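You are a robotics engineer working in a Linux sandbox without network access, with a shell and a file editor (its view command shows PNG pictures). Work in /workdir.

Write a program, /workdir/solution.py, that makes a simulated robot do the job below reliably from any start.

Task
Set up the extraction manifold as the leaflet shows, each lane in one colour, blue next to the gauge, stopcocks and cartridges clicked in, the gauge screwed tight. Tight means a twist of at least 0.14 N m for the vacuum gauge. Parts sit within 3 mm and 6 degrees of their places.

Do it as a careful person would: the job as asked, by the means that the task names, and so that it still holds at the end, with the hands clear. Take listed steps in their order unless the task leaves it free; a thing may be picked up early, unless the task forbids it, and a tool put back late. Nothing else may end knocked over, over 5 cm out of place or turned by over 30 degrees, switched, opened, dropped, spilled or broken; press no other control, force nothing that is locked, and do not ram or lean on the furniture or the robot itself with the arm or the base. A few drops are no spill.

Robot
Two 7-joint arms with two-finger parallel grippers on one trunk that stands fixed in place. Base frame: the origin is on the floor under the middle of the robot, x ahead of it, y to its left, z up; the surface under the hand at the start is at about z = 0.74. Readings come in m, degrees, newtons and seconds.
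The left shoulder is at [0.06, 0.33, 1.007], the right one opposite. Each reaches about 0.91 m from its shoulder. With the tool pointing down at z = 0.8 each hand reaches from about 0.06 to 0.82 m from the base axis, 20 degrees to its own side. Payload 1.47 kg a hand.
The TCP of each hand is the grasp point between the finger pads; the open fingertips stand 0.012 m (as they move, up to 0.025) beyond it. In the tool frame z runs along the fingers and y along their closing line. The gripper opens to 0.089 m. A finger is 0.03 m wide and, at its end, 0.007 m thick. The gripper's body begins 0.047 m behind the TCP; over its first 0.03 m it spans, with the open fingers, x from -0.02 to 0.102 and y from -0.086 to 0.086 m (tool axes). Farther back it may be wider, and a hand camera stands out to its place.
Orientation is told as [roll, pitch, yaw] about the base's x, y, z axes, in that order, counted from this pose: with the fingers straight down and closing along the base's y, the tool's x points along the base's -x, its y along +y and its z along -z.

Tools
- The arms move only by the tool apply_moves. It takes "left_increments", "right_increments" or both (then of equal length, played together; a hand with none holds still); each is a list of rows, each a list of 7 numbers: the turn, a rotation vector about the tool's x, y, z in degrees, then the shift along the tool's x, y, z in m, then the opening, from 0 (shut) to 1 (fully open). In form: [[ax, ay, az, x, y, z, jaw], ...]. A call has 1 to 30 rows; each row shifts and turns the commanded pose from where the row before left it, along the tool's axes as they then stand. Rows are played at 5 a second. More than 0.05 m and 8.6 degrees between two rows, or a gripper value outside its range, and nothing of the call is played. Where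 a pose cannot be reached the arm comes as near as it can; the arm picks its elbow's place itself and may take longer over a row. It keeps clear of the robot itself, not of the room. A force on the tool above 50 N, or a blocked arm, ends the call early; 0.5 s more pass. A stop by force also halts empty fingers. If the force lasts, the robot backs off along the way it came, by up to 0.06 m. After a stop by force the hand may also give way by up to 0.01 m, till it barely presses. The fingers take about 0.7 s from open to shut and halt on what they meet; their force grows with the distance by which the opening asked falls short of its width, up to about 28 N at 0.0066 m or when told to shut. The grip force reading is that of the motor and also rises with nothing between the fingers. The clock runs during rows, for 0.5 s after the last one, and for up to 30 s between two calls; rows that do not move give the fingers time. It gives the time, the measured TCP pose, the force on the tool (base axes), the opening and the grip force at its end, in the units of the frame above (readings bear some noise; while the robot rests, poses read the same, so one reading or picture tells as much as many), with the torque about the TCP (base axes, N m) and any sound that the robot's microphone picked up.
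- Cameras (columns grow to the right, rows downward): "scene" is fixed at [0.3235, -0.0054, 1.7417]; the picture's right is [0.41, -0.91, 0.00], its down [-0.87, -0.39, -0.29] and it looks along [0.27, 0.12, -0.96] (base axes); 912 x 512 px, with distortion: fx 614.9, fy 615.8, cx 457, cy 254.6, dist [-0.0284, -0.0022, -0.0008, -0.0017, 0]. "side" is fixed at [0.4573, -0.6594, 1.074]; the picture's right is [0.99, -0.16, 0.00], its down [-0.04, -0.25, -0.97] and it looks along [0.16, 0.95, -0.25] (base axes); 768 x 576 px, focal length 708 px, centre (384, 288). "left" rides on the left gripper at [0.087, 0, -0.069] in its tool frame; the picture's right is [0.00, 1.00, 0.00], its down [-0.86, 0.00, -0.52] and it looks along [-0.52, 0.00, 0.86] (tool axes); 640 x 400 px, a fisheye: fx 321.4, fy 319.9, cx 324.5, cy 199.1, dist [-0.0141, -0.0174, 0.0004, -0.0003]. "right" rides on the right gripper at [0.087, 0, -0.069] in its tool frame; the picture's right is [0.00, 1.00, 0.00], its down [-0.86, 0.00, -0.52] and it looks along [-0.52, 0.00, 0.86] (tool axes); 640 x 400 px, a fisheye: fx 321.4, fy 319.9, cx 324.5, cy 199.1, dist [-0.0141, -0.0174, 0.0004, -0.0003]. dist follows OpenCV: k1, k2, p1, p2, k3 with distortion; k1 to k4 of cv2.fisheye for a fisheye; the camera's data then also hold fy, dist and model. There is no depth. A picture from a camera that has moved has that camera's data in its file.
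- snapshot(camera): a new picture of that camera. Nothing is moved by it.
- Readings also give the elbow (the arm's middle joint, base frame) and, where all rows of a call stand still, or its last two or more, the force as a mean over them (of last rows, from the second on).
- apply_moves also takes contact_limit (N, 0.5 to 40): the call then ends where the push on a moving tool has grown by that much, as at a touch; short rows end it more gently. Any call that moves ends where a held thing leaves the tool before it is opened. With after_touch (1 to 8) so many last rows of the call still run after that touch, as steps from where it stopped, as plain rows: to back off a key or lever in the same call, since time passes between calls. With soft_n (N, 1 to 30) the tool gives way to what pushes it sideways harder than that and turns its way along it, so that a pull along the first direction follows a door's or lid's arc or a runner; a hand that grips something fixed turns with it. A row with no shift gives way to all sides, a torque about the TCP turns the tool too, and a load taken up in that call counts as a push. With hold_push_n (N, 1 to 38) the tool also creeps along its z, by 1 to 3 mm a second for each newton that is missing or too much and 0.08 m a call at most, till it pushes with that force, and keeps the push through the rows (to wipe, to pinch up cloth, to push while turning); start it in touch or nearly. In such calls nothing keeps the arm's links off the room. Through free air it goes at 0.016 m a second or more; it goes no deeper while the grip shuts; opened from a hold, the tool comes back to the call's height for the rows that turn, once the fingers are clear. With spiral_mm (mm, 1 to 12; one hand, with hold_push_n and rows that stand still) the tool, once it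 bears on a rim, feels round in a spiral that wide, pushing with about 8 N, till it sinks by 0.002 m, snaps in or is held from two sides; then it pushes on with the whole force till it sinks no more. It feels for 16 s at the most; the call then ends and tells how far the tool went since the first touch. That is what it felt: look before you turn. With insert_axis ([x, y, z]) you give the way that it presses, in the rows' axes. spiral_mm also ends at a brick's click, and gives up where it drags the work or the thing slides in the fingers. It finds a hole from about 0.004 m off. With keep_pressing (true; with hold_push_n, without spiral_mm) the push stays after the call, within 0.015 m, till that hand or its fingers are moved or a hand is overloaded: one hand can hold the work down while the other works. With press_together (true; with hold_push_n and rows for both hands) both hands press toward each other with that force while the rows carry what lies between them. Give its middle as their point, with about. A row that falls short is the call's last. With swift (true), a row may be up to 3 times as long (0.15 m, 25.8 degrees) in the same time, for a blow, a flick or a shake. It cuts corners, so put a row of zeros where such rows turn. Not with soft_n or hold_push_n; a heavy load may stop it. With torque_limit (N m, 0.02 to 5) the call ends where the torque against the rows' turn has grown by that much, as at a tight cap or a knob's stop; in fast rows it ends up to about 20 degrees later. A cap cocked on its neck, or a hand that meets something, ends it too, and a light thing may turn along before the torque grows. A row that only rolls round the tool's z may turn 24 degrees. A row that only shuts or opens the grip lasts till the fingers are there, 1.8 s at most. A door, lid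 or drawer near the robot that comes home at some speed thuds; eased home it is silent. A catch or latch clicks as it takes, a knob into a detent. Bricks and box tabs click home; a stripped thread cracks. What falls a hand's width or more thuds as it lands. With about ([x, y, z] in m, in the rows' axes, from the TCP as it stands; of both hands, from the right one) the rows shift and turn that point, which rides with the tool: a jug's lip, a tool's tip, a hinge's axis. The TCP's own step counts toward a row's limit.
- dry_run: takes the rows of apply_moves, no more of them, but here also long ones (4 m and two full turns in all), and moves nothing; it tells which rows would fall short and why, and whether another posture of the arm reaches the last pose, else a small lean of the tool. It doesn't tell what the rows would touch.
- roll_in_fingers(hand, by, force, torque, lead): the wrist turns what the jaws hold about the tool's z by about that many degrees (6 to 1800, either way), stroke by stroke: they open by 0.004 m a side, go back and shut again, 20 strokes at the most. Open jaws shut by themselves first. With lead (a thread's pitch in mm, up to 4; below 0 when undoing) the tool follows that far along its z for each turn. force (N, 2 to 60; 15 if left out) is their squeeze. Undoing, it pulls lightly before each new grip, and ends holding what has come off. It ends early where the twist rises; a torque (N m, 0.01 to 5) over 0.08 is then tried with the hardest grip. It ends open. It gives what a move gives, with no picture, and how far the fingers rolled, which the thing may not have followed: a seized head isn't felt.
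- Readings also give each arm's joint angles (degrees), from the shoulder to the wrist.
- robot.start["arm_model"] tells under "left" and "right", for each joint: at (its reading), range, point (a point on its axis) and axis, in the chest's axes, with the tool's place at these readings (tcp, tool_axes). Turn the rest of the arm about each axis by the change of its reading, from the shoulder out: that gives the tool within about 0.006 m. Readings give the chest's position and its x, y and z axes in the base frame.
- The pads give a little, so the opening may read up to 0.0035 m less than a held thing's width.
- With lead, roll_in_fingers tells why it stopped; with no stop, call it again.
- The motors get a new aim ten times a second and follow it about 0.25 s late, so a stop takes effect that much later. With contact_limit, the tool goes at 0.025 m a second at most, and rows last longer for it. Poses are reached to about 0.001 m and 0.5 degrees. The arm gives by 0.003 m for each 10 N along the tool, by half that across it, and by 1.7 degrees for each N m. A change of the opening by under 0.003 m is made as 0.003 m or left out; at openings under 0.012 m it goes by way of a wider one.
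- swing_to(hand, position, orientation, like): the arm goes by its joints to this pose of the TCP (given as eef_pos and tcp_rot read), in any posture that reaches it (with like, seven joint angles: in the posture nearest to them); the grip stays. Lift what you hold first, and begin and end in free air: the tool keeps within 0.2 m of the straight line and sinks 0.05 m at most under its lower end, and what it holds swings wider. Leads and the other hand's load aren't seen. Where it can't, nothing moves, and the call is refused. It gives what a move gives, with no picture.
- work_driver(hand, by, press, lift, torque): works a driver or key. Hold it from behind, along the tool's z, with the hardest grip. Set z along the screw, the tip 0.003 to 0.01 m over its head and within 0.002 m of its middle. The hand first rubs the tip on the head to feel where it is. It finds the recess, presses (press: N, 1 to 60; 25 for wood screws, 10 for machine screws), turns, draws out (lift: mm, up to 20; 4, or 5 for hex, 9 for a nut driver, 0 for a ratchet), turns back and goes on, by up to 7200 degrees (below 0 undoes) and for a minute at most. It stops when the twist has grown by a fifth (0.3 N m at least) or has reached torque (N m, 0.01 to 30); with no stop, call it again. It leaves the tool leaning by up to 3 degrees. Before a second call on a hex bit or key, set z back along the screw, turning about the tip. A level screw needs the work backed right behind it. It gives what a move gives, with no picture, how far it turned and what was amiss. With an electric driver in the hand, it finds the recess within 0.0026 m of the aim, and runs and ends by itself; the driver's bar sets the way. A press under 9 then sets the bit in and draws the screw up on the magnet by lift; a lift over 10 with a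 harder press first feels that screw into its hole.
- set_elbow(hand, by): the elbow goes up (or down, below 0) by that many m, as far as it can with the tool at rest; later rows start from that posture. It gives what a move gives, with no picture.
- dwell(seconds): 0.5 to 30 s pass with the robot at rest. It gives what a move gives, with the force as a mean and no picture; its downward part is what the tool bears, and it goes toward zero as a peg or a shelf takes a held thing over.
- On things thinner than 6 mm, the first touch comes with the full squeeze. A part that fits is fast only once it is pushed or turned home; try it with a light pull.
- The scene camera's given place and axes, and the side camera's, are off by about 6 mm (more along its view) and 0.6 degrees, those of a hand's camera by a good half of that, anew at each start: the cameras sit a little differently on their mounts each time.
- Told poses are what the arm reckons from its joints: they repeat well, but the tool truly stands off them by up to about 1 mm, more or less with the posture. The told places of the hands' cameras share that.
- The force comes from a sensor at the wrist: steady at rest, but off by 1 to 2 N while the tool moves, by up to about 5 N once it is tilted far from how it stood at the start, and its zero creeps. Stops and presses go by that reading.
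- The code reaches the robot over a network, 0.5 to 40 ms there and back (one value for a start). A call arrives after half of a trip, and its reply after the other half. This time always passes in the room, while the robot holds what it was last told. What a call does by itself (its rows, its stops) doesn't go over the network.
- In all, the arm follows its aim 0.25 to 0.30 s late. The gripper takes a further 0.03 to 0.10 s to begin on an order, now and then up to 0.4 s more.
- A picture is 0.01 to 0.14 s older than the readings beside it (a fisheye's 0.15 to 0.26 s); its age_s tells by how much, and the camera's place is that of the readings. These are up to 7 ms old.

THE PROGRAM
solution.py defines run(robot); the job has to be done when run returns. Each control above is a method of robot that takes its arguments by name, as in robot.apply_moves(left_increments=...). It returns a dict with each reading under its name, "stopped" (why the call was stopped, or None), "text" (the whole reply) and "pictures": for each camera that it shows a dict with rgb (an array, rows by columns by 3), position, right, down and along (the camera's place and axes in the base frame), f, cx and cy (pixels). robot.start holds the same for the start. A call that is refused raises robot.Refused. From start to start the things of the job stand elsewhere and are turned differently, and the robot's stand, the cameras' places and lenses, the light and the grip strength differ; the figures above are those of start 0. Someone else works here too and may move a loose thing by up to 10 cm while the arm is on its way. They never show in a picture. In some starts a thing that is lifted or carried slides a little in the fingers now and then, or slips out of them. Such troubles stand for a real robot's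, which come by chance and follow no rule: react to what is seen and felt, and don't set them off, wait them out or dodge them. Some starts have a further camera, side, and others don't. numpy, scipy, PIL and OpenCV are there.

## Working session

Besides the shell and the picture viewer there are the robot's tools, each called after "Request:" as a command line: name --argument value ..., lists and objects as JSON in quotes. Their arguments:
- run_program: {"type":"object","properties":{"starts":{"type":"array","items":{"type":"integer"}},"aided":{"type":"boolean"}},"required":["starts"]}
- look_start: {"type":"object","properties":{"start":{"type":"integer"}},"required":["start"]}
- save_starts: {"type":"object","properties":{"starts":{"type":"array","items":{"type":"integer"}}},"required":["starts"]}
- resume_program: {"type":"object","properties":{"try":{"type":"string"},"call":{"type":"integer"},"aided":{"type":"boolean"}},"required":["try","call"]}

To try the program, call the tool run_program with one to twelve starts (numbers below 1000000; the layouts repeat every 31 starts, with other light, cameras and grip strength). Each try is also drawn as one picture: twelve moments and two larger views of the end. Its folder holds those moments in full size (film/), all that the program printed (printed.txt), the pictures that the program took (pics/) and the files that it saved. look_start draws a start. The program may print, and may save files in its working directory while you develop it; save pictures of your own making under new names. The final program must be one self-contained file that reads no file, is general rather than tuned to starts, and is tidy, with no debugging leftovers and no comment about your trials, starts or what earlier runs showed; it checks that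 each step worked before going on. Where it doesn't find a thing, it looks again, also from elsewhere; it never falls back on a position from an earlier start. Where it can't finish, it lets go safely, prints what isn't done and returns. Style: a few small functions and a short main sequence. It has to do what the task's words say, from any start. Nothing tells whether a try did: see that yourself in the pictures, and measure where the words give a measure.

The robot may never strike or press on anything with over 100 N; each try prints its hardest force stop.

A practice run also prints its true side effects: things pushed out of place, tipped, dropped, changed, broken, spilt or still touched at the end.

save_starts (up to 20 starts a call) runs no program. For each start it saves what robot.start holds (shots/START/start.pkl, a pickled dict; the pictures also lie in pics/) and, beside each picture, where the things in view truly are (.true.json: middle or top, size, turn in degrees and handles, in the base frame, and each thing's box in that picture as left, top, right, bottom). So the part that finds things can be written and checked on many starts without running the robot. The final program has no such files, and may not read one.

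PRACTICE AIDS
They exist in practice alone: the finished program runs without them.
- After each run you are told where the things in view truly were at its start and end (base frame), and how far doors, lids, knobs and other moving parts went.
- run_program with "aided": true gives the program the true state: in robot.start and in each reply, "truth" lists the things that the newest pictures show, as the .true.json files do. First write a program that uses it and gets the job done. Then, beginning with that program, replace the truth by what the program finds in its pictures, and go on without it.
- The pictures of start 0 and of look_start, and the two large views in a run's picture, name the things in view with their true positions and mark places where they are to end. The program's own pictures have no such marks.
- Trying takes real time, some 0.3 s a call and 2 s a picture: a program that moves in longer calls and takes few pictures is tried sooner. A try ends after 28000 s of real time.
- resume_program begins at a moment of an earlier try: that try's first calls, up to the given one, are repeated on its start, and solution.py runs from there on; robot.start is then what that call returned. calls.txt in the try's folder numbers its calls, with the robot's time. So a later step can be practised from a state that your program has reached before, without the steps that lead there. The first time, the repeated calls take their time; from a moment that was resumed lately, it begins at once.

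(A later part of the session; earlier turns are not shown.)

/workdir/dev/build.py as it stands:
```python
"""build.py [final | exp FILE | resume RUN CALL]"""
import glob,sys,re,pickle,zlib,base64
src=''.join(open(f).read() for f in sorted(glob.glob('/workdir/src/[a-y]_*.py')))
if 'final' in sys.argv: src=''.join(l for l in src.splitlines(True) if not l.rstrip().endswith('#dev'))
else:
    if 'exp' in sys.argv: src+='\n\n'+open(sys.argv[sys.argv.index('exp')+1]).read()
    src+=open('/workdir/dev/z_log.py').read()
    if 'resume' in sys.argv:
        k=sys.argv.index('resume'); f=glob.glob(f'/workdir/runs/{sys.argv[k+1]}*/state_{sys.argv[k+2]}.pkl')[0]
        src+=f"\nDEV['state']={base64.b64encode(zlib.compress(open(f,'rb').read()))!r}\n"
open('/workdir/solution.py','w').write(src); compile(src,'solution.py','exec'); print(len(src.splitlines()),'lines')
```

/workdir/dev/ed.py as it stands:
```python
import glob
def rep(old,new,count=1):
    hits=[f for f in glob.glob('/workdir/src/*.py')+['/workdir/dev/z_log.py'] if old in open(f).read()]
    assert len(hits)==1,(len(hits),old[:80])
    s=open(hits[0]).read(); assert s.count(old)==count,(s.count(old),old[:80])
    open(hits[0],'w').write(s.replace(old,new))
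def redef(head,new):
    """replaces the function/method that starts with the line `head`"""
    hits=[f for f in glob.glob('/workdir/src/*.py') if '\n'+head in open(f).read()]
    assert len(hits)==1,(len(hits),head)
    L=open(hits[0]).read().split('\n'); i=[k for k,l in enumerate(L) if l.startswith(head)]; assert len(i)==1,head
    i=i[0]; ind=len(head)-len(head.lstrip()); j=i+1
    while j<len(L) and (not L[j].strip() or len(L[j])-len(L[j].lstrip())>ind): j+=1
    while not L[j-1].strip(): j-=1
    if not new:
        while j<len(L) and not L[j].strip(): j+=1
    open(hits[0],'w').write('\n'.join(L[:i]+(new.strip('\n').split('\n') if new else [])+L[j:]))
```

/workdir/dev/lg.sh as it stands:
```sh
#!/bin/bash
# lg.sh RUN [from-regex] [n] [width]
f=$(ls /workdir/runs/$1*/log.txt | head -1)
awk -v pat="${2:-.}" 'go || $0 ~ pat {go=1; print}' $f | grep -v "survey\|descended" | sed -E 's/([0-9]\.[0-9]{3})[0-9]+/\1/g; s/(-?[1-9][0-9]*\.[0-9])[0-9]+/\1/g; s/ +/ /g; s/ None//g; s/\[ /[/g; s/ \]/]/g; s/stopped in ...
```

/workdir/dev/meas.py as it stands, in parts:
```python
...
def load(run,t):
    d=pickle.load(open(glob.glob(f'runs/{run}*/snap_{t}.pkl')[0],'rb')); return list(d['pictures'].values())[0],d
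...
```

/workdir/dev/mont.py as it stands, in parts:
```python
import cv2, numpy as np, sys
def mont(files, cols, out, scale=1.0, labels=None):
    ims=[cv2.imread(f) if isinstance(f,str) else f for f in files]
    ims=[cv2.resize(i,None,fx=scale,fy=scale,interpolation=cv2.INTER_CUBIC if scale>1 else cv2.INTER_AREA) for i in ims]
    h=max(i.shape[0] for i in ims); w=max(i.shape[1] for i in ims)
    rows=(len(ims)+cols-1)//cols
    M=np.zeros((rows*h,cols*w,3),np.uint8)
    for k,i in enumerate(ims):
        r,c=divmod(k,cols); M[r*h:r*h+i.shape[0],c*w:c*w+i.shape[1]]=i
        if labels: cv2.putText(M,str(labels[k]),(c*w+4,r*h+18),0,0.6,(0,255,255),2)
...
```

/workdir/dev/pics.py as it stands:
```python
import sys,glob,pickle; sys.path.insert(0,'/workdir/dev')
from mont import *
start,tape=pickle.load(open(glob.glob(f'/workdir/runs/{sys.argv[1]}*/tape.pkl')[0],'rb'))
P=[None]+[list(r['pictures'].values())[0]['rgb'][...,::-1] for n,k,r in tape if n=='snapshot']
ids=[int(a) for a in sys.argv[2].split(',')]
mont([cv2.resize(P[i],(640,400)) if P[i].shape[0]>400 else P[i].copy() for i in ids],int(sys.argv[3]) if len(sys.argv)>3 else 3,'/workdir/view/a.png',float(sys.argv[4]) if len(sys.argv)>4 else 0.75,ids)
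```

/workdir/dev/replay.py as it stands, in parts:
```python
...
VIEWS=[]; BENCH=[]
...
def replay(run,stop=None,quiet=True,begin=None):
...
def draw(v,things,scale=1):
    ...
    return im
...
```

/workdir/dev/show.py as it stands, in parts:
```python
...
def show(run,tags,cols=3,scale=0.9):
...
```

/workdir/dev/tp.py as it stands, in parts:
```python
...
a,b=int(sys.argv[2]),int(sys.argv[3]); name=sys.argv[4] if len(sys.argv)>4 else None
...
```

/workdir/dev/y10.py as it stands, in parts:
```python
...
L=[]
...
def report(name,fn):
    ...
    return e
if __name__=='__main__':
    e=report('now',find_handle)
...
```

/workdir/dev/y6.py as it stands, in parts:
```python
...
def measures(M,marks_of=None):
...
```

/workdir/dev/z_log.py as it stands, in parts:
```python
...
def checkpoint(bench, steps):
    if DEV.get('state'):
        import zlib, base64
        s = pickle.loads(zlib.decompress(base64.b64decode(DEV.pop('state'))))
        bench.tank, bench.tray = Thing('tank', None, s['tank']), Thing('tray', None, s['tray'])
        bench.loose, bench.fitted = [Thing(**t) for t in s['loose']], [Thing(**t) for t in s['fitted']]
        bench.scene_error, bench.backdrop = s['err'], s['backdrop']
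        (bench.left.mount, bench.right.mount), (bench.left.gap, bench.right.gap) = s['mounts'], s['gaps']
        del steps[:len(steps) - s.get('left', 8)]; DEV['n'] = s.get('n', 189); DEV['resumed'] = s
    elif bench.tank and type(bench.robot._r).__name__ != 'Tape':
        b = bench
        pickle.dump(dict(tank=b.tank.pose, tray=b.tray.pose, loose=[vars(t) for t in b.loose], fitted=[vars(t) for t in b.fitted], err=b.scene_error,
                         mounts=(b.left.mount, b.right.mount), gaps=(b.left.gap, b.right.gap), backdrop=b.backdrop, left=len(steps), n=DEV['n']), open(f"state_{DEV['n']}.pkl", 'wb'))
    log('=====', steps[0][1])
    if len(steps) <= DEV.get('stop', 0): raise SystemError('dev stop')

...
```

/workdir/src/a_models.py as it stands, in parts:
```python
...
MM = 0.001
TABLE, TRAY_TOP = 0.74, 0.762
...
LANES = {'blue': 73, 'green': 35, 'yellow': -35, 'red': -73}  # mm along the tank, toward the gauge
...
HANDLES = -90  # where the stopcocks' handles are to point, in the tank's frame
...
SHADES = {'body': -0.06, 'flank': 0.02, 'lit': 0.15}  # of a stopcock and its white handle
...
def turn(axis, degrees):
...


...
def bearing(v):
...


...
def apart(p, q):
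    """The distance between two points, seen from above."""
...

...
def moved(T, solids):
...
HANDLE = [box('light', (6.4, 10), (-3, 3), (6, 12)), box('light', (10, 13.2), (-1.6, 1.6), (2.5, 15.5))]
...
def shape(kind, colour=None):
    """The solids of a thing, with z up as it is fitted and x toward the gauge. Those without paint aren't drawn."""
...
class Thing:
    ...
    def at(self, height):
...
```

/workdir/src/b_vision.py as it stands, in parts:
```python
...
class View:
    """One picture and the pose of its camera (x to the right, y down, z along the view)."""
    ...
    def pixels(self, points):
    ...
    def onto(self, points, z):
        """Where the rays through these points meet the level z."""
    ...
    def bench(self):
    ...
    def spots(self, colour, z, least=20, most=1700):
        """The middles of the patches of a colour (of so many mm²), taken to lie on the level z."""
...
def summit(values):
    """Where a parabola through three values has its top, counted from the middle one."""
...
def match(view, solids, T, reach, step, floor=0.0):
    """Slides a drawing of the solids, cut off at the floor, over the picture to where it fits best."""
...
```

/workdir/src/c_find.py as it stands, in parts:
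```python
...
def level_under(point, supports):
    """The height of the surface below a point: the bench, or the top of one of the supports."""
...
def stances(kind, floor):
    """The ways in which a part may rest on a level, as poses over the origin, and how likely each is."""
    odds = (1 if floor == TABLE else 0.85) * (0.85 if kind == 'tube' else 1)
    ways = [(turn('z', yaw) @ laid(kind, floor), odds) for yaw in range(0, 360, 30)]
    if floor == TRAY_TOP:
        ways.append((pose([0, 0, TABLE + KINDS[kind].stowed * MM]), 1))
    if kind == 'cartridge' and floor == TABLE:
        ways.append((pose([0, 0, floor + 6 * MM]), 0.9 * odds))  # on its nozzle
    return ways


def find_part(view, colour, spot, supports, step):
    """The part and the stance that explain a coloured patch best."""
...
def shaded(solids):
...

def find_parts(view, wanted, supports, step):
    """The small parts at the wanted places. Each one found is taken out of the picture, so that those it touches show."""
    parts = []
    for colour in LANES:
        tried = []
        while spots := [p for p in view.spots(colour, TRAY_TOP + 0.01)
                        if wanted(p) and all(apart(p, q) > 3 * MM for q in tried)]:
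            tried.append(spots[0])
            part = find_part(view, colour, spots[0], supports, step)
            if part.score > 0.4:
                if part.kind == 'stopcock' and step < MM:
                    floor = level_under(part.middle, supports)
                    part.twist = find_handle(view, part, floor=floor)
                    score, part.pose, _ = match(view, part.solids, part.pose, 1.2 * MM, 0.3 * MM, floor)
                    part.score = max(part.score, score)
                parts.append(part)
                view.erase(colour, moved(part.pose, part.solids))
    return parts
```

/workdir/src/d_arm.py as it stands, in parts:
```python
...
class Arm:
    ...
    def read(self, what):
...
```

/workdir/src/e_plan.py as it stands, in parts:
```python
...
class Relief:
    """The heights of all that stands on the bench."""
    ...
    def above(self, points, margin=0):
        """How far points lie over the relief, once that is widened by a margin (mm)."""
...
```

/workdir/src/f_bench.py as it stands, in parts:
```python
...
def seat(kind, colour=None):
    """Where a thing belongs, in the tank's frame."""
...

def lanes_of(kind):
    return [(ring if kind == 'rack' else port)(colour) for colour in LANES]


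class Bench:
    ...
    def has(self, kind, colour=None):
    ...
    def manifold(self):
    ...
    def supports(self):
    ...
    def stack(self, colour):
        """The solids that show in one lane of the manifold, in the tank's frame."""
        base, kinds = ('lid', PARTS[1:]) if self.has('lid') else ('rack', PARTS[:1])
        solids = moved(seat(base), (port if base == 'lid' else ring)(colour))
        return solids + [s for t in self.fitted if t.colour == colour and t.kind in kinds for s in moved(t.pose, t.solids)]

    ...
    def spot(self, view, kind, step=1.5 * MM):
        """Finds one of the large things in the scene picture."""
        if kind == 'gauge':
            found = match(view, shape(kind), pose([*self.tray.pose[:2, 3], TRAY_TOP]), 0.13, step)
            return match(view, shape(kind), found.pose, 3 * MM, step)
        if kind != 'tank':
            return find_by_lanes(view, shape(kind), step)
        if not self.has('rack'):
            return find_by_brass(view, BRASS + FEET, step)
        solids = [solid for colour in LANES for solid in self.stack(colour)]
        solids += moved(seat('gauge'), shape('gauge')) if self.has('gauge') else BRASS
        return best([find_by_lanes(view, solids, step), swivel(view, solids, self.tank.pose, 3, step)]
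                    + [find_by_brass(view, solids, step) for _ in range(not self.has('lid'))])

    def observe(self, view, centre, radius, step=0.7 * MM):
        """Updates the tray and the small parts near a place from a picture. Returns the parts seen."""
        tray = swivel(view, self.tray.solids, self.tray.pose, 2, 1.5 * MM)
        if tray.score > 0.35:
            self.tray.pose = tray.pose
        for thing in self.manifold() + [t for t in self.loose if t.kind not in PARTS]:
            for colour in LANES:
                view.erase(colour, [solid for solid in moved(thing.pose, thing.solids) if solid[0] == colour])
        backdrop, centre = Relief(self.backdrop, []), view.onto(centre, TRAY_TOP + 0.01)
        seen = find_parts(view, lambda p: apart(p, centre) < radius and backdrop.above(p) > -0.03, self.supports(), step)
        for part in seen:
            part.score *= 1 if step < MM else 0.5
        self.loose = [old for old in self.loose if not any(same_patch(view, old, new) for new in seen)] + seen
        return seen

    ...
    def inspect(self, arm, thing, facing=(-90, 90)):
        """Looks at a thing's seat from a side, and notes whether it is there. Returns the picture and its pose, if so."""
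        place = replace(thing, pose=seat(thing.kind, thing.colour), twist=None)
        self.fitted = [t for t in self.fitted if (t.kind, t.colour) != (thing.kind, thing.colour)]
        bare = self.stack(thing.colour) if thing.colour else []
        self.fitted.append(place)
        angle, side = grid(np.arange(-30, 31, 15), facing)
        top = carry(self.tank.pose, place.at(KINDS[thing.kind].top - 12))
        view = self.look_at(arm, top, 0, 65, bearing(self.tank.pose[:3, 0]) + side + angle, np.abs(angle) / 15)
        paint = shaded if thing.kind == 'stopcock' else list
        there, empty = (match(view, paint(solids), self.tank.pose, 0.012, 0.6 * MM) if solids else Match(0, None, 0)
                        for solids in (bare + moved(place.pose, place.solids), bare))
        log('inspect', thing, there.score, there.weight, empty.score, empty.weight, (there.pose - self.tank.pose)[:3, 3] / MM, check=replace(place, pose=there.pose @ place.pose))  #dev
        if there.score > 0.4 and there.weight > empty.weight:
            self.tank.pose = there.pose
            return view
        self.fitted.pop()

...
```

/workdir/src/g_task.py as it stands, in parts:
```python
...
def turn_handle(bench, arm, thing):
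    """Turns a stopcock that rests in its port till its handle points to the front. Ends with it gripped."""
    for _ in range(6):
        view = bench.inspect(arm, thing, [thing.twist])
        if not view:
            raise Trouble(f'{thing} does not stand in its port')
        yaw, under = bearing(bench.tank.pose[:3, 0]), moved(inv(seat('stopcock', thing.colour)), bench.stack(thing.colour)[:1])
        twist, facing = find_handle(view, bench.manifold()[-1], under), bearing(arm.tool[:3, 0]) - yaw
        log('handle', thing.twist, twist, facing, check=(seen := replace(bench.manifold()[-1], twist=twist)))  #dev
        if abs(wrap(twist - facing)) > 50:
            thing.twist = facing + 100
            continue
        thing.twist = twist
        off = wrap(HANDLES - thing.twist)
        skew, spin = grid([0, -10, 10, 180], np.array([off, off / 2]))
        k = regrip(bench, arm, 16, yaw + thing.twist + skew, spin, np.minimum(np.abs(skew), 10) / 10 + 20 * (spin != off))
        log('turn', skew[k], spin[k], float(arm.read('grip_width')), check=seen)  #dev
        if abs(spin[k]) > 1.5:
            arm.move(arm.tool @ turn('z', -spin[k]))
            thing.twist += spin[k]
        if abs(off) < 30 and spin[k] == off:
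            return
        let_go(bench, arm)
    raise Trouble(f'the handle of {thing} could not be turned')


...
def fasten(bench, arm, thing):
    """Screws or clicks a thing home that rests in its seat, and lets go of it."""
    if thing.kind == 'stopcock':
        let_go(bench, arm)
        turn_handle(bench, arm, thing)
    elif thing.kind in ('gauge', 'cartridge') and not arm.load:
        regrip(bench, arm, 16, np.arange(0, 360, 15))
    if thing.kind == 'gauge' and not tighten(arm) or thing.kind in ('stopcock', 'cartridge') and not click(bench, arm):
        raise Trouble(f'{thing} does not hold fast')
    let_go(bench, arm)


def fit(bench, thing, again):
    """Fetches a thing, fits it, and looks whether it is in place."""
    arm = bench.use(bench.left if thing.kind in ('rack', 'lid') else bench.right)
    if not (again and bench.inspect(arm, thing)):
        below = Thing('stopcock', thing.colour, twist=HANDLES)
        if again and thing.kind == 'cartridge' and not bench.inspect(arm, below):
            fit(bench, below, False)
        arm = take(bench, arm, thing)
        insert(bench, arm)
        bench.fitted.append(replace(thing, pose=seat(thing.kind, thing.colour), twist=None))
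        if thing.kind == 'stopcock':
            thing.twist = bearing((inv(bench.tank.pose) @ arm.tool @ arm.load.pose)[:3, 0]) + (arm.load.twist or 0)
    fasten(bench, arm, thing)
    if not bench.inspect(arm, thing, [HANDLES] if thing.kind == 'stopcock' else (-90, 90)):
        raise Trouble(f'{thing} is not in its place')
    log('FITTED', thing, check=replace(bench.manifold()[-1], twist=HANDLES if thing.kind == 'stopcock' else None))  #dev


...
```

View /workdir/view/a.png

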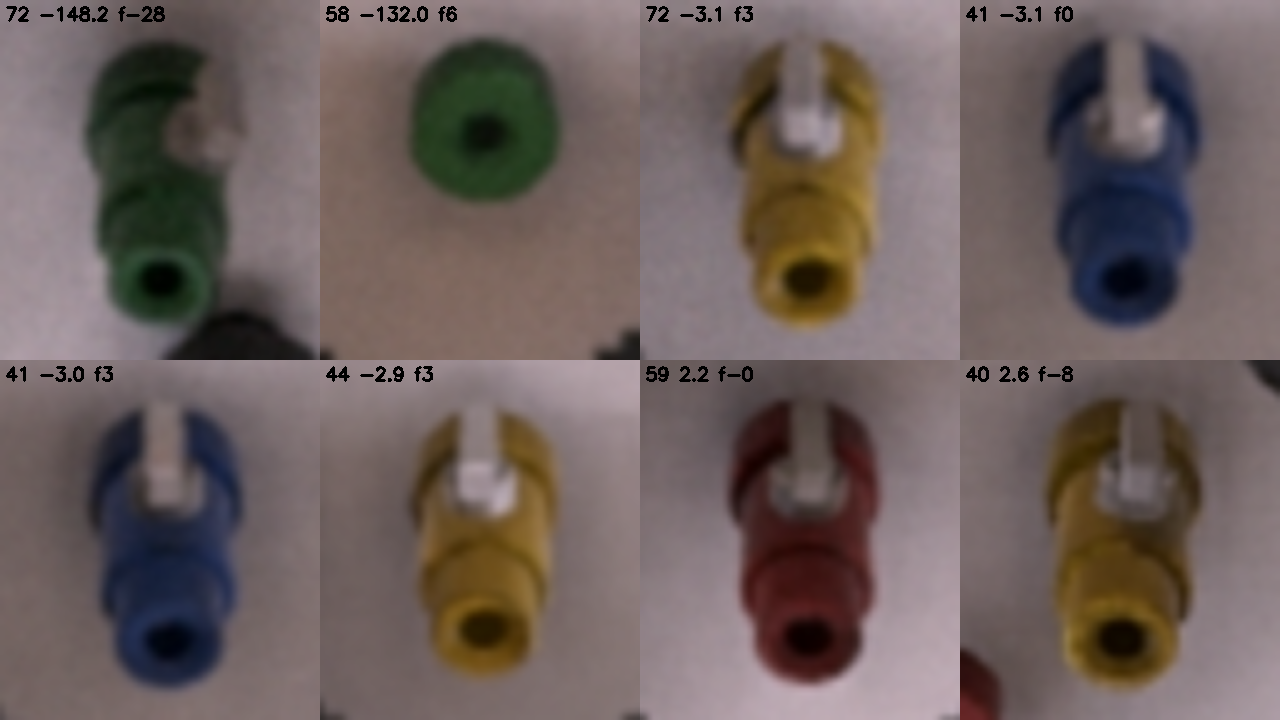

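```bash
cd /workdir/dev; cat > y11.py <<'E'
from y10 import *
import y10,replay
L[:]=[l for l in L if abs(l[6])<16 and not (l[0].endswith('58') and l[2]=='green' and match(l[3],shaded(l[4].solids),l[4].pose,0.001,0.6*MM).score<0.6)]
def variant(layer,sh,tw_range=range(230,311,5),step=0.3,sig=None,handle=None):
    def fn(v,sc,under):
        if layer: v.layers['shade']=layer(v,sc).astype(np.float32)
        SHADES.update(zip(('body','flank','lit'),sh))
        def weight(twist):
            (_, knob), (_, lever) = moved(sc.pose @ turn('z', twist), handle or HANDLE)
            solids = shaded(moved(sc.pose, sc.solids + list(under))) + [('flank', knob), ('flank', lever), ('lit', lever[1::2])]
            return match(v, solids, np.eye(4), 1.2 * MM, step * MM).weight
        tw=np.array(tw_range); w=[weight(t) for t in tw]; k=int(np.clip(np.argmax(w),1,len(w)-2))
        return tw[k]+(tw[1]-tw[0])*summit(w[k-1:k+2])
    return fn
def ink(lo,hi):
    def layer(v,sc):
        m=v.rgb.min(-1); c=np.int32(v.pixels(sc.at(9))); p=m[c[1]-40:c[1]+40,c[0]-30:c[0]+30]; a,b=np.percentile(p,[8,75])
        return np.clip(((m-a)/(b-a)-lo)/(hi-lo),0,1)*0.1
    return layer
def sat(lo,hi):
    def layer(v,sc):
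        s=(v.rgb.min(-1)+8)/(v.rgb.max(-1)+8); c=np.int32(v.pixels(sc.at(9))); p=s[c[1]-40:c[1]+40,c[0]-30:c[0]+30]; a,b=np.percentile(p,[8,75])
        return np.clip(((s-a)/(b-a)-lo)/(hi-lo),0,1)*0.1
    return layer
if __name__=='__main__':
    R=range(230,311,10)
    report('now',variant(None,(-0.06,0.02,0.15),R))
    report('flat',variant(None,(-0.06,0.0,0.0),R))
    for lo,hi in ((0.1,0.5),(0.2,0.7),(0,1)):
        report(f'ink {lo} {hi}',variant(ink(lo,hi),(-0.1,0,0),R))
    report('sat',variant(sat(0.2,0.8),(-0.1,0,0),R))
    report('sat2',variant(sat(0.4,0.9),(-0.1,0,0),R))
E
time python3 y11.py
```

```text
now 128 mean 4.86 sd 53.82 max 175.0 slope -0.313 runs [ 29.6   5.7  -0.8  15.3  -6.  -18.9 -20.8  -0.4  14.4   6.7  20.2   9.6] col [-7.5 -5.8 29.   0.9]
flat 128 mean 1.04 sd 39.96 max 122.9 slope -0.024 runs [ 24.6   2.4  -0.8  10.5   0.9 -12.6 -12.   -0.2  -0.    0.3 -12.5   5.6] col [-7.4 -6.6 13.9  3. ]
ink 0.1 0.5 128 mean 0.02 sd 38.72 max 114.7 slope 0.117 runs [ 23.1  -0.5  -1.    9.3   0.9 -12.5 -12.5  -1.4  -1.6  -0.5 -13.2   4.3] col [-7.7 -7.2 11.9  1.9]
ink 0.2 0.7 128 mean 1.43 sd 44.84 max 152.8 slope 0.005 runs [ 28.3   2.   -1.6  15.    0.  -14.4 -12.5  -1.5   4.7   1.9 -14.1   3.8] col [-7.4 -7.6 16.8  2.3]
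ink 0 1 128 mean 1.92 sd 46.65 max 162.0 slope -0.025 runs [ 30.1   2.2  -1.2  15.9  -4.5 -12.9 -13.7  -0.8   6.7   2.6 -12.5   4.7] col [-7.8 -7.1 16.3  4.8]
sat 128 mean 2.35 sd 44.98 max 162.0 slope -0.334 runs [ 24.9   2.5  -1.4   8.3  -0.8 -14.1 -12.4   3.5  10.6   6.8 -15.7   7.8] col [-6.9 -8.8 20.   3.1]
sat2 128 mean 2.46 sd 49.69 max 157.0 slope 0.056 runs [ 31.    4.5  -0.5  14.   -4.2 -20.8 -18.7   2.8   6.   10.9 -15.2   9.9] col [-4.8 -9.1 18.9  3. ]
real	0m27.326s
user	0m26.926s
sys	0m0.548s
```

```bash
cd /workdir/dev; sed -i 's/if abs(l\[6\])<16 and/if abs(l[6])<16 and abs(wrap(l[7]+90))<15 and/' y11.py; time python3 y11.py
```

```text
now 105 mean -0.71 sd 1.21 max 3.1 slope -0.032 runs [-0.8 -1.4 -0.8 -1.  -0.9  1.3 -1.3 -1.7 -0.1 -0.4  0.9 -1.4] col [-0.7 -0.3 -1.  -0.8]
flat 105 mean -0.81 sd 1.01 max 3.1 slope -0.111 runs [-0.9 -1.6 -0.8 -1.  -1.   0.9 -1.2 -1.5 -0.5 -0.6  0.4 -1.3] col [-0.6 -0.5 -1.1 -1. ]
ink 0.1 0.5 105 mean -1.52 sd 1.36 max 5.4 slope -0.111 runs [-1.3 -2.  -1.  -1.3 -0.9  1.  -1.8 -2.8 -2.2 -1.8 -0.5 -2.4] col [-1.1 -1.2 -2.1 -1.8]
ink 0.2 0.7 105 mean -1.78 sd 1.94 max 8.1 slope 0.012 runs [-1.9 -2.4 -1.6 -1.5 -2.   3.  -1.7 -3.  -1.9 -2.2 -1.6 -3.1] col [-1.3 -1.6 -2.3 -1.9]
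ink 0 1 105 mean -1.25 sd 1.17 max 3.9 slope -0.049 runs [-1.  -1.8 -1.2 -1.2 -1.7  0.9 -1.5 -2.3 -0.8 -1.2  0.3 -2.3] col [-1.  -1.  -1.6 -1.5]
sat 105 mean -1.17 sd 7.85 max 39.0 slope 0.341 runs [-0.2 -2.3 -1.4 -3.1 -2.4 -7.9 -1.3  0.4  4.3 -0.4 -3.3  1.2] col [-0.1 -2.9 -0.7 -0.7]
sat2 105 mean -0.56 sd 7.64 max 39.0 slope 0.267 runs [-0.2 -0.8 -0.5 -1.3 -1.4 -7.5 -0.3 -0.4 -0.3  4.7 -3.   2. ] col [ 2.7 -3.2 -0.7 -0.6]
real	0m22.418s
user	0m22.166s
sys	0m0.416s
```

```bash
cd /workdir/dev; python3 - <<'E'
from ed import *
rep("if abs(off) < 30 and spin[k] == off:","if abs(off) < 10 and spin[k] == off:")
E
cd ..; python3 dev/build.py resume 023_start72 441
```

```text
1598 lines
```

Request:
resume_program --try "023_start72" --call 461 --aided true

```text
start 72: the program ran to its end; ended at 1136 s after 219 calls; force stops 0; side effects: none; picture: runs/024_start72/film.png
truly, at the start (base frame, m): manifold tank middle [0.713, 0.027, 0.795], turned -90.0 degrees; tube rack middle [0.496, 0.001, 0.778], turned -113.0 degrees; manifold lid middle [0.669, 0.307, 0.768], turned 65.0 degrees; red collection tube middle [0.738, -0.235, 0.78], turned 90.0 degrees; yellow collection tube middle [0.646, -0.235, 0.78], turned 90.0 degrees; green collection tube middle [0.784, -0.235, 0.78], turned 90.0 degrees; blue collection tube middle [0.692, -0.235, 0.78], turned 90.0 degrees; red stopcock middle [0.688, -0.155, 0.77], turned -90.0 degrees; red cartridge middle [0.598, -0.318, 0.775], turned -40.0 degrees; yellow stopcock middle [0.825, -0.128, 0.745], turned 10.0 degrees; yellow cartridge middle [0.636, -0.309, 0.748], turned 90.0 degrees; green stopcock middle [0.72, -0.121, 0.745], turned 97.0 degrees; green cartridge middle [0.646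, -0.195, 0.781], turned 90.0 degrees; blue stopcock middle [0.631, -0.101, 0.745], turned 124.0 degrees; blue cartridge middle [0.779, -0.279, 0.748], turned -172.0 degrees; vacuum gauge middle [0.596, -0.195, 0.78], turned -90.0 degrees
truly, at the end (base frame, m): manifold tank middle [0.412, -0.003, 0.795], turned -90.0 degrees; tube rack middle [0.411, 0.021, 0.788], turned -90.0 degrees; manifold lid middle [0.413, 0.02, 0.848], turned -90.0 degrees; red collection tube middle [0.411, 0.094, 0.788], turned 90.0 degrees; yellow collection tube middle [0.41, 0.056, 0.788], turned 85.0 degrees; green collection tube middle [0.41, -0.015, 0.788], turned 161.0 degrees; blue collection tube middle [0.41, -0.052, 0.788], turned 18.0 degrees; red stopcock middle [0.408, 0.093, 0.867], turned -88.0 degrees; red cartridge middle [0.598, -0.318, 0.775], turned -40.0 degrees; yellow stopcock middle [0.409, 0.054, 0.867], turned -86.0 degrees; yellow cartridge middle [0.636, -0.309, 0.748], turned 90.0 degrees; green stopcock middle [0.409, -0.015, 0.867], turned -89.0 degrees; green cartridge middle [0.385, 0.025, 0.858], turned 23.0 degrees; blue stopcock middle [0.409, -0.053, 0.867], turned -87.0 degrees; blue cartridge middle [0.413, -0.053, 0.91], turned -21.0 degrees; vacuum gauge middle [0.413, -0.116, 0.858], turned 39.0 degrees
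Trouble: the green cartridge is not to be found.
Trouble: the green cartridge is not to be found.
Trouble: the green cartridge is not to be found.
Trouble: the green cartridge is not to be found.
Trouble: the fingers met something on their way to the green cartridge.
Trouble: the green cartridge is not to be found.
Stopped: gave up on the green cartridge. Not fitted: the green cartridge, the yellow cartridge, the red cartridge
```

```bash
cd /workdir; dev/lg.sh 024_start72 . 60 200; python3 dev/pics.py 024_start72 5,6,7,8,9,10 3 0.66
```

```text
 0 #441 p0 ===== green cartridge
 865 #446 p1 hover green cartridge 0.405 False
 894 #472 p10 TROUBLE green cartridge is not to be found
 908 #481 p12 inspect green cartridge 0.103 0.018 0.507 0.045 [7.0 2.0 0.] [err [34.6 -39.6 53.5] tilt 89]
 910 #484 p13 inspect green stopcock 0.939 0.009 0.746 0.006 [-2.6 1.3 0.] [err [0.9 -0.4 0.] yaw 89.7]
 938 #508 p21 TROUBLE green cartridge is not to be found
 952 #517 p23 inspect green cartridge 0.110 0.020 0.474 0.043 [7.0 1.7 0.] [err [34.6 -39.9 53.5] tilt 89]
 954 #520 p24 inspect green stopcock 0.945 0.009 0.745 0.006 [-2.4 1.5 0.] [err [1.1 -0.2 0.] yaw 89.3]
 985 #547 p33 TROUBLE green cartridge is not to be found
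 998 #556 p35 inspect green cartridge 0.112 0.020 0.450 0.040 [7.2 1.8 0.] [err [34.8 -39.9 53.5] tilt 89]
 1001 #559 p36 inspect green stopcock 0.919 0.009 0.741 0.006 [-2.2 1.8 0.] [err [1.3 0.1 0.] yaw 89.3]
 1034 #586 p45 TROUBLE green cartridge is not to be found
 1048 #595 p47 inspect green cartridge 0.117 0.021 0.493 0.044 [7.3 1.9 0.] [err [34.9 -39.7 53.5] tilt 89]
 1050 #598 p48 inspect green stopcock 0.917 0.009 0.721 0.006 [-2.4 1.6 0.] [err [1.1 -0. 0.] yaw 89.3]
 1065 #610 p52 awkward green cartridge 30.8 [err [-0.9 1.2 0.5] tilt 89]
 1068 #613 p53 make room green cartridge 31.4 31.4 17 [err [-0.1 0.4 0.5] tilt 89]
 1077 #616 p54 hover green cartridge 31.4 False ((0.543), ([-0.587, 0.496, 0.]),) [err [-0.7 0.9 0.5] tilt 89]
 1077 #616 p54 plan right 30.6 aside 0.025 [-0.4 0.9 -0.] [0. -0. -1.]
 1082 #618 p54 TROUBLE fingers met something on their way to green cartridge
 1100 #629 p56 inspect green cartridge 0.109 0.020 0.530 0.048 [7.4 2.0 0.] [err [34.9 -39.5 53.5] tilt 89]
 1102 #632 p57 inspect green stopcock 0.901 0.008 0.740 0.006 [-2.5 1.5 0.] [err [0.9 0. 0.] yaw 89.4]
 1131 #656 p65 TROUBLE green cartridge is not to be found
 1136 #660 p65 END cpu 38.3
```

View /workdir/view/a.png

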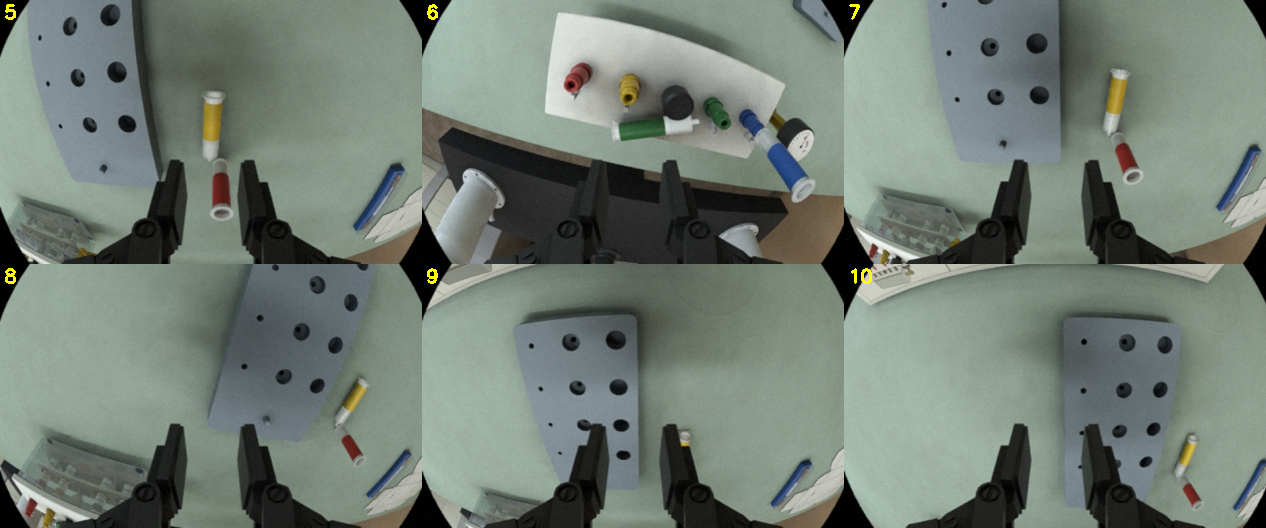

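```bash
cd /workdir/dev; python3 tp.py 024_start72 174 179 "green cartridge"; cat > y12.py <<'E'
from replay import *
tb=replay('024_start72',stop=441+22)
b=BENCH[-1]; V=[v for v in VIEWS if v.picture['model']=='fisheye']
print(len(V)); v=V[int(sys.argv[1])]; v=View(v.picture,v.camera)
for p in v.spots('green',TRAY_TOP+0.01):
    t=find_part(v,'green',p,b.supports(),0.7*MM); print(p,t,t.score,t.pose is not None and t.middle)
    if t.pose is not None: cv2.imwrite('/workdir/view/a.png',draw(v,[t]+b.manifold(),2)); break
E
python3 y12.py 4
```

```text
174 1077 apply r  [0.3792 0.0371 0.9283] [  0.  -0. -66.] F [-0.2 -0.2 -0.4] w 0.0248 0.2   ([0.385, 0.025, 0.858], 23.0, 89)
175 snapshot right
176 1079 apply r  [0.3792 0.0371 0.9283] [  0.  -0. -66.] F [-0.1 -0.3 -0.6] w 0.0248 0.0   ([0.385, 0.025, 0.858], 23.0, 89)
177 1082 apply r {'contact_limit': 2.5} [0.379  0.0386 0.8908] [  0.  -0. -66.] F [-0.5 -0.6  0.6] w 0.0248 0.1 stopped in row   ([0.385, 0.025, 0.858], 23.0, 89)
178 1083 apply l  [0.3297 0.6593 1.0998] [   0.    0. -180.] F [ 0.2  0.4 -0.1] w 0.0304 0.0   ([0.385, 0.025, 0.858], 23.0, 89)
179 1084 apply r  [0.3788 0.0384 0.928 ] [  0.  -0. -66.] F [-0.3 -0.2 -0.7] w 0.0248 0.0   ([0.385, 0.025, 0.858], 23.0, 89)
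6
[ 0.379 -0.069  0.772] the green stopcock 0.71846 [ 0.409 -0.021  0.856]
```

View /workdir/view/a.png

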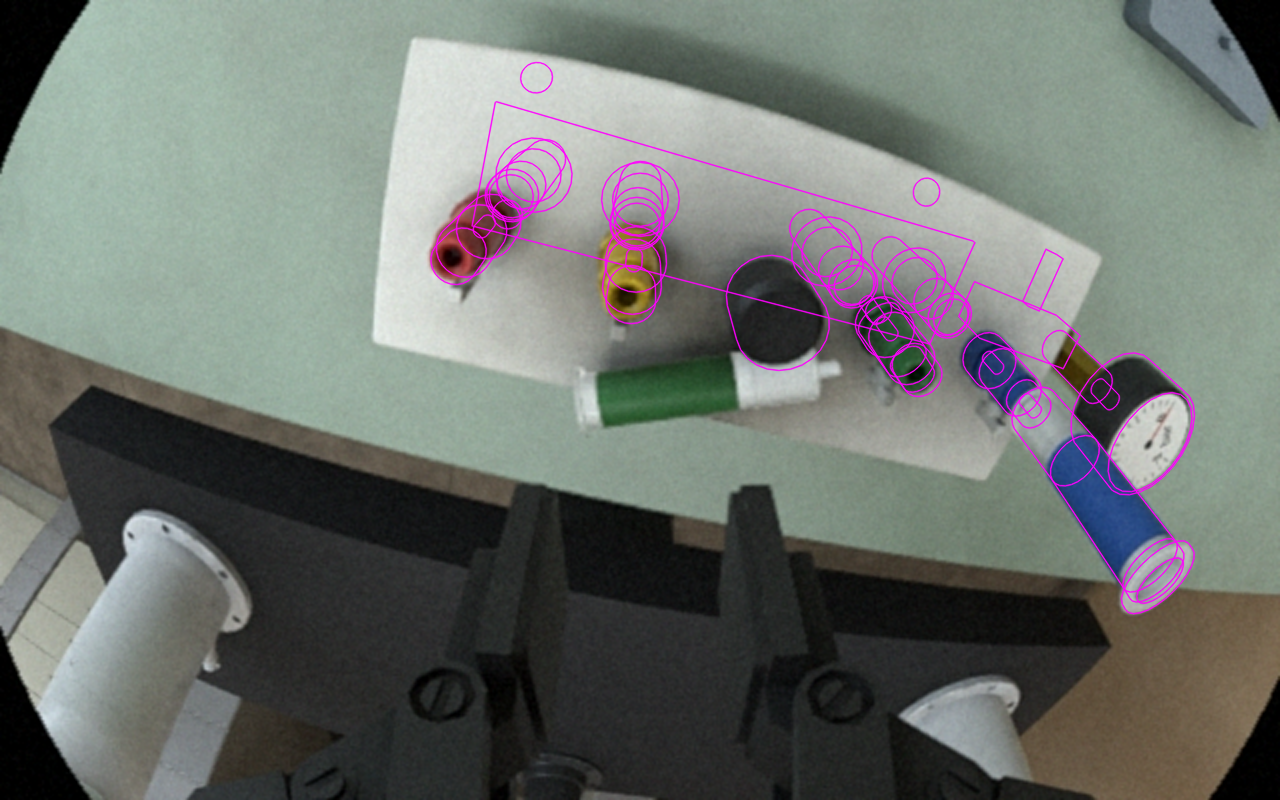

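```bash
cd /workdir/dev; python3 - <<'E'
from ed import *
rep("""        backdrop, centre = Relief(self.backdrop, []), view.onto(centre, TRAY_TOP + 0.01)
        seen = find_parts(view, lambda p: apart(p, centre) < radius and backdrop.above(p) > -0.03, self.supports(), step)
""","""        largest = 6000 if level_under(centre, self.supports()) > 0.8 else 1700  # on the lid a part is close to the camera
        backdrop, centre = Relief(self.backdrop, []), view.onto(centre, TRAY_TOP + 0.01)

        def spots(colour):
            return [p for p in view.spots(colour, centre[2], most=largest) if apart(p, centre) < radius and backdrop.above(p) > -0.03]

        seen = find_parts(view, spots, self.supports(), step)
""")
rep('''def find_parts(view, wanted, supports, step):
    """The small parts at the wanted places. Each one found is taken out of the picture, so that those it touches show."""''',
'''def find_parts(view, spots, supports, step):
    """The small parts at coloured spots. Each one found is taken out of the picture, so that those it touches show."""''')
rep("""        while spots := [p for p in view.spots(colour, TRAY_TOP + 0.01)
                        if wanted(p) and all(apart(p, q) > 3 * MM for q in tried)]:
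            tried.append(spots[0])
            part = find_part(view, colour, spots[0], supports, step)
""","""        while fresh := [p for p in spots(colour) if all(apart(p, q) > 3 * MM for q in tried)]:
            tried.append(fresh[0])
            part = find_part(view, colour, fresh[0], supports, step)
""")
rep("odds = (1 if floor == TABLE else 0.85) *","odds = (0.85 if floor == TRAY_TOP else 1) *")
rep("""        return solids + [s for t in self.fitted if t.colour == colour and t.kind in kinds for s in moved(t.pose, t.solids)]""",
"""        return solids + [solid for kind in kinds if self.has(kind, colour) for solid in seated(kind, colour)]""")
rep("""def lanes_of(kind):""","""def seated(kind, colour=None):
    return moved(seat(kind, colour), shape(kind, colour))


def lanes_of(kind):""")
rep("moved(seat('gauge'), shape('gauge'))","seated('gauge')")
rep("place = replace(thing, pose=seat(thing.kind, thing.colour), twist=None)\n        self.fitted = ","place = replace(thing, pose=seat(thing.kind, thing.colour))\n        self.fitted = ")
rep("for solids in (bare + moved(place.pose, place.solids), bare))","for solids in (bare + seated(thing.kind, thing.colour), bare))")
rep("""        bench.fitted.append(replace(thing, pose=seat(thing.kind, thing.colour), twist=None))
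        if thing.kind == 'stopcock':
            thing.twist = bearing((inv(bench.tank.pose) @ arm.tool @ arm.load.pose)[:3, 0]) + (arm.load.twist or 0)
""","""        if thing.kind == 'stopcock':
            thing.twist = bearing((inv(bench.tank.pose) @ arm.tool @ arm.load.pose)[:3, 0]) + (arm.load.twist or 0)
        bench.fitted.append(replace(thing, pose=seat(thing.kind, thing.colour)))
""")
rep("check=replace(bench.manifold()[-1], twist=HANDLES if thing.kind == 'stopcock' else None))","check=bench.manifold()[-1])")
rep("bench.loose, bench.fitted = [Thing(**t) for t in s['loose']], [Thing(**t) for t in s['fitted']]","bench.loose, bench.fitted = [Thing(**t) for t in s['loose']], [Thing(**{**t, 'pose': seat(t['kind'], t['colour']), 'twist': HANDLES if t['kind'] == 'stopcock' else None}) for t in s['fitted']]")
E
grep -n "find_parts" *.py | head; cat > y13.py <<'E'
from y6 import *
import y6
M=pickle.load(open('/workdir/dev/mounts2.pkl','rb')); D[:]=[o for o in D if o['kind']=='cartridge']
measures(M)
def marks(b,kind):
    return [b.stack(c)+[('none',p) for _,p in moved(seat('stopcock',c)@turn('z',HANDLES),HANDLE)] for c in LANES if not b.has(kind,c)]
measures(M,marks)
def marks(b,kind):
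    return [shaded(b.stack(c))+[('flank',p) for _,p in moved(seat('stopcock',c)@turn('z',HANDLES),HANDLE)] for c in LANES if not b.has(kind,c)]
measures(M,marks)
E
python3 y13.py
```

```text
rt.py:26:        parts=[t for t in find_parts(v,lambda q:apart(v.onto(q,p[2]),p)<0.035 and v.layer(w[0])[tuple(np.int32(v.pixels(q))[::-1].clip(0,399))]>=0,[tray],0.7*MM) if t.colour==w[0]]
  measure cartridge 46 along, toward, dz [-0.11  0.17 -0.53] [0.74 0.64 0.54]
  measure cartridge 46 along, toward, dz [-0.11  0.03 -0.47] [0.72 0.54 0.48]
  measure cartridge 46 along, toward, dz [ 0.06  0.12 -0.62] [0.74 0.64 0.57]
```

```bash
cd /workdir/dev; python3 - <<'E'
s=open('rt.py').read()
s=s.replace("find_parts(v,lambda q:apart(v.onto(q,p[2]),p)<0.035 and v.layer(w[0])[tuple(np.int32(v.pixels(q))[::-1].clip(0,399))]>=0,","find_parts(v,lambda c:[q for q in v.spots(c,TRAY_TOP+0.01) if apart(v.onto(q,p[2]),p)<0.035],")
open('rt.py','w').write(s)
E
cd ..; python3 dev/build.py resume 023_start72 441
```

```text
1606 lines
```

Request:
resume_program --try "023_start72" --call 461 --aided true

```text
start 72: the program ran to its end; ended at 1037 s after 111 calls; force stops 0; side effects: none; picture: runs/025_start72/film.png
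truly, at the start (base frame, m): manifold tank middle [0.713, 0.027, 0.795], turned -90.0 degrees; tube rack middle [0.496, 0.001, 0.778], turned -113.0 degrees; manifold lid middle [0.669, 0.307, 0.768], turned 65.0 degrees; red collection tube middle [0.738, -0.235, 0.78], turned 90.0 degrees; yellow collection tube middle [0.646, -0.235, 0.78], turned 90.0 degrees; green collection tube middle [0.784, -0.235, 0.78], turned 90.0 degrees; blue collection tube middle [0.692, -0.235, 0.78], turned 90.0 degrees; red stopcock middle [0.688, -0.155, 0.77], turned -90.0 degrees; red cartridge middle [0.598, -0.318, 0.775], turned -40.0 degrees; yellow stopcock middle [0.825, -0.128, 0.745], turned 10.0 degrees; yellow cartridge middle [0.636, -0.309, 0.748], turned 90.0 degrees; green stopcock middle [0.72, -0.121, 0.745], turned 97.0 degrees; green cartridge middle [0.646, -0.195, 0.781], turned 90.0 degrees; blue stopcock middle [0.631, -0.101, 0.745], turned 124.0 degrees; blue cartridge middle [0.779, -0.279, 0.748], turned -172.0 degrees; vacuum gauge middle [0.596, -0.195, 0.78], turned -90.0 degrees
truly, at the end (base frame, m): manifold tank middle [0.413, -0.002, 0.795], turned -90.0 degrees; tube rack middle [0.412, 0.022, 0.788], turned -90.0 degrees; manifold lid middle [0.413, 0.021, 0.848], turned -89.0 degrees; red collection tube middle [0.412, 0.095, 0.788], turned 91.0 degrees; green collection tube middle [0.411, -0.013, 0.788], turned 162.0 degrees; blue collection tube middle [0.411, -0.051, 0.788], turned 18.0 degrees; red stopcock middle [0.409, 0.094, 0.867], turned -88.0 degrees; red cartridge middle [0.413, 0.095, 0.91], turned -38.0 degrees; yellow stopcock middle [0.409, 0.056, 0.866], turned -74.0 degrees; yellow cartridge middle [0.412,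 0.057, 0.91], turned 152.0 degrees; green stopcock middle [0.41, -0.014, 0.867], turned -89.0 degrees; green cartridge middle [0.414, -0.014, 0.91], turned -80.0 degrees; blue stopcock middle [0.41, -0.052, 0.867], turned -87.0 degrees; blue cartridge middle [0.414, -0.052, 0.91], turned -21.0 degrees; vacuum gauge middle [0.414, -0.115, 0.858], turned 39.0 degrees; white mailer left inner wall middle [0.388, -0.681, 0.741], turned to 0.0 degrees (shut 90.0, open 0.0)
truly, parts that move: white mailer left inner wall turns from 90 (shut) to 0 (open) degrees: 0 at the start, 0 to 0 on the way, 0 at the end
The manifold is set up.
```

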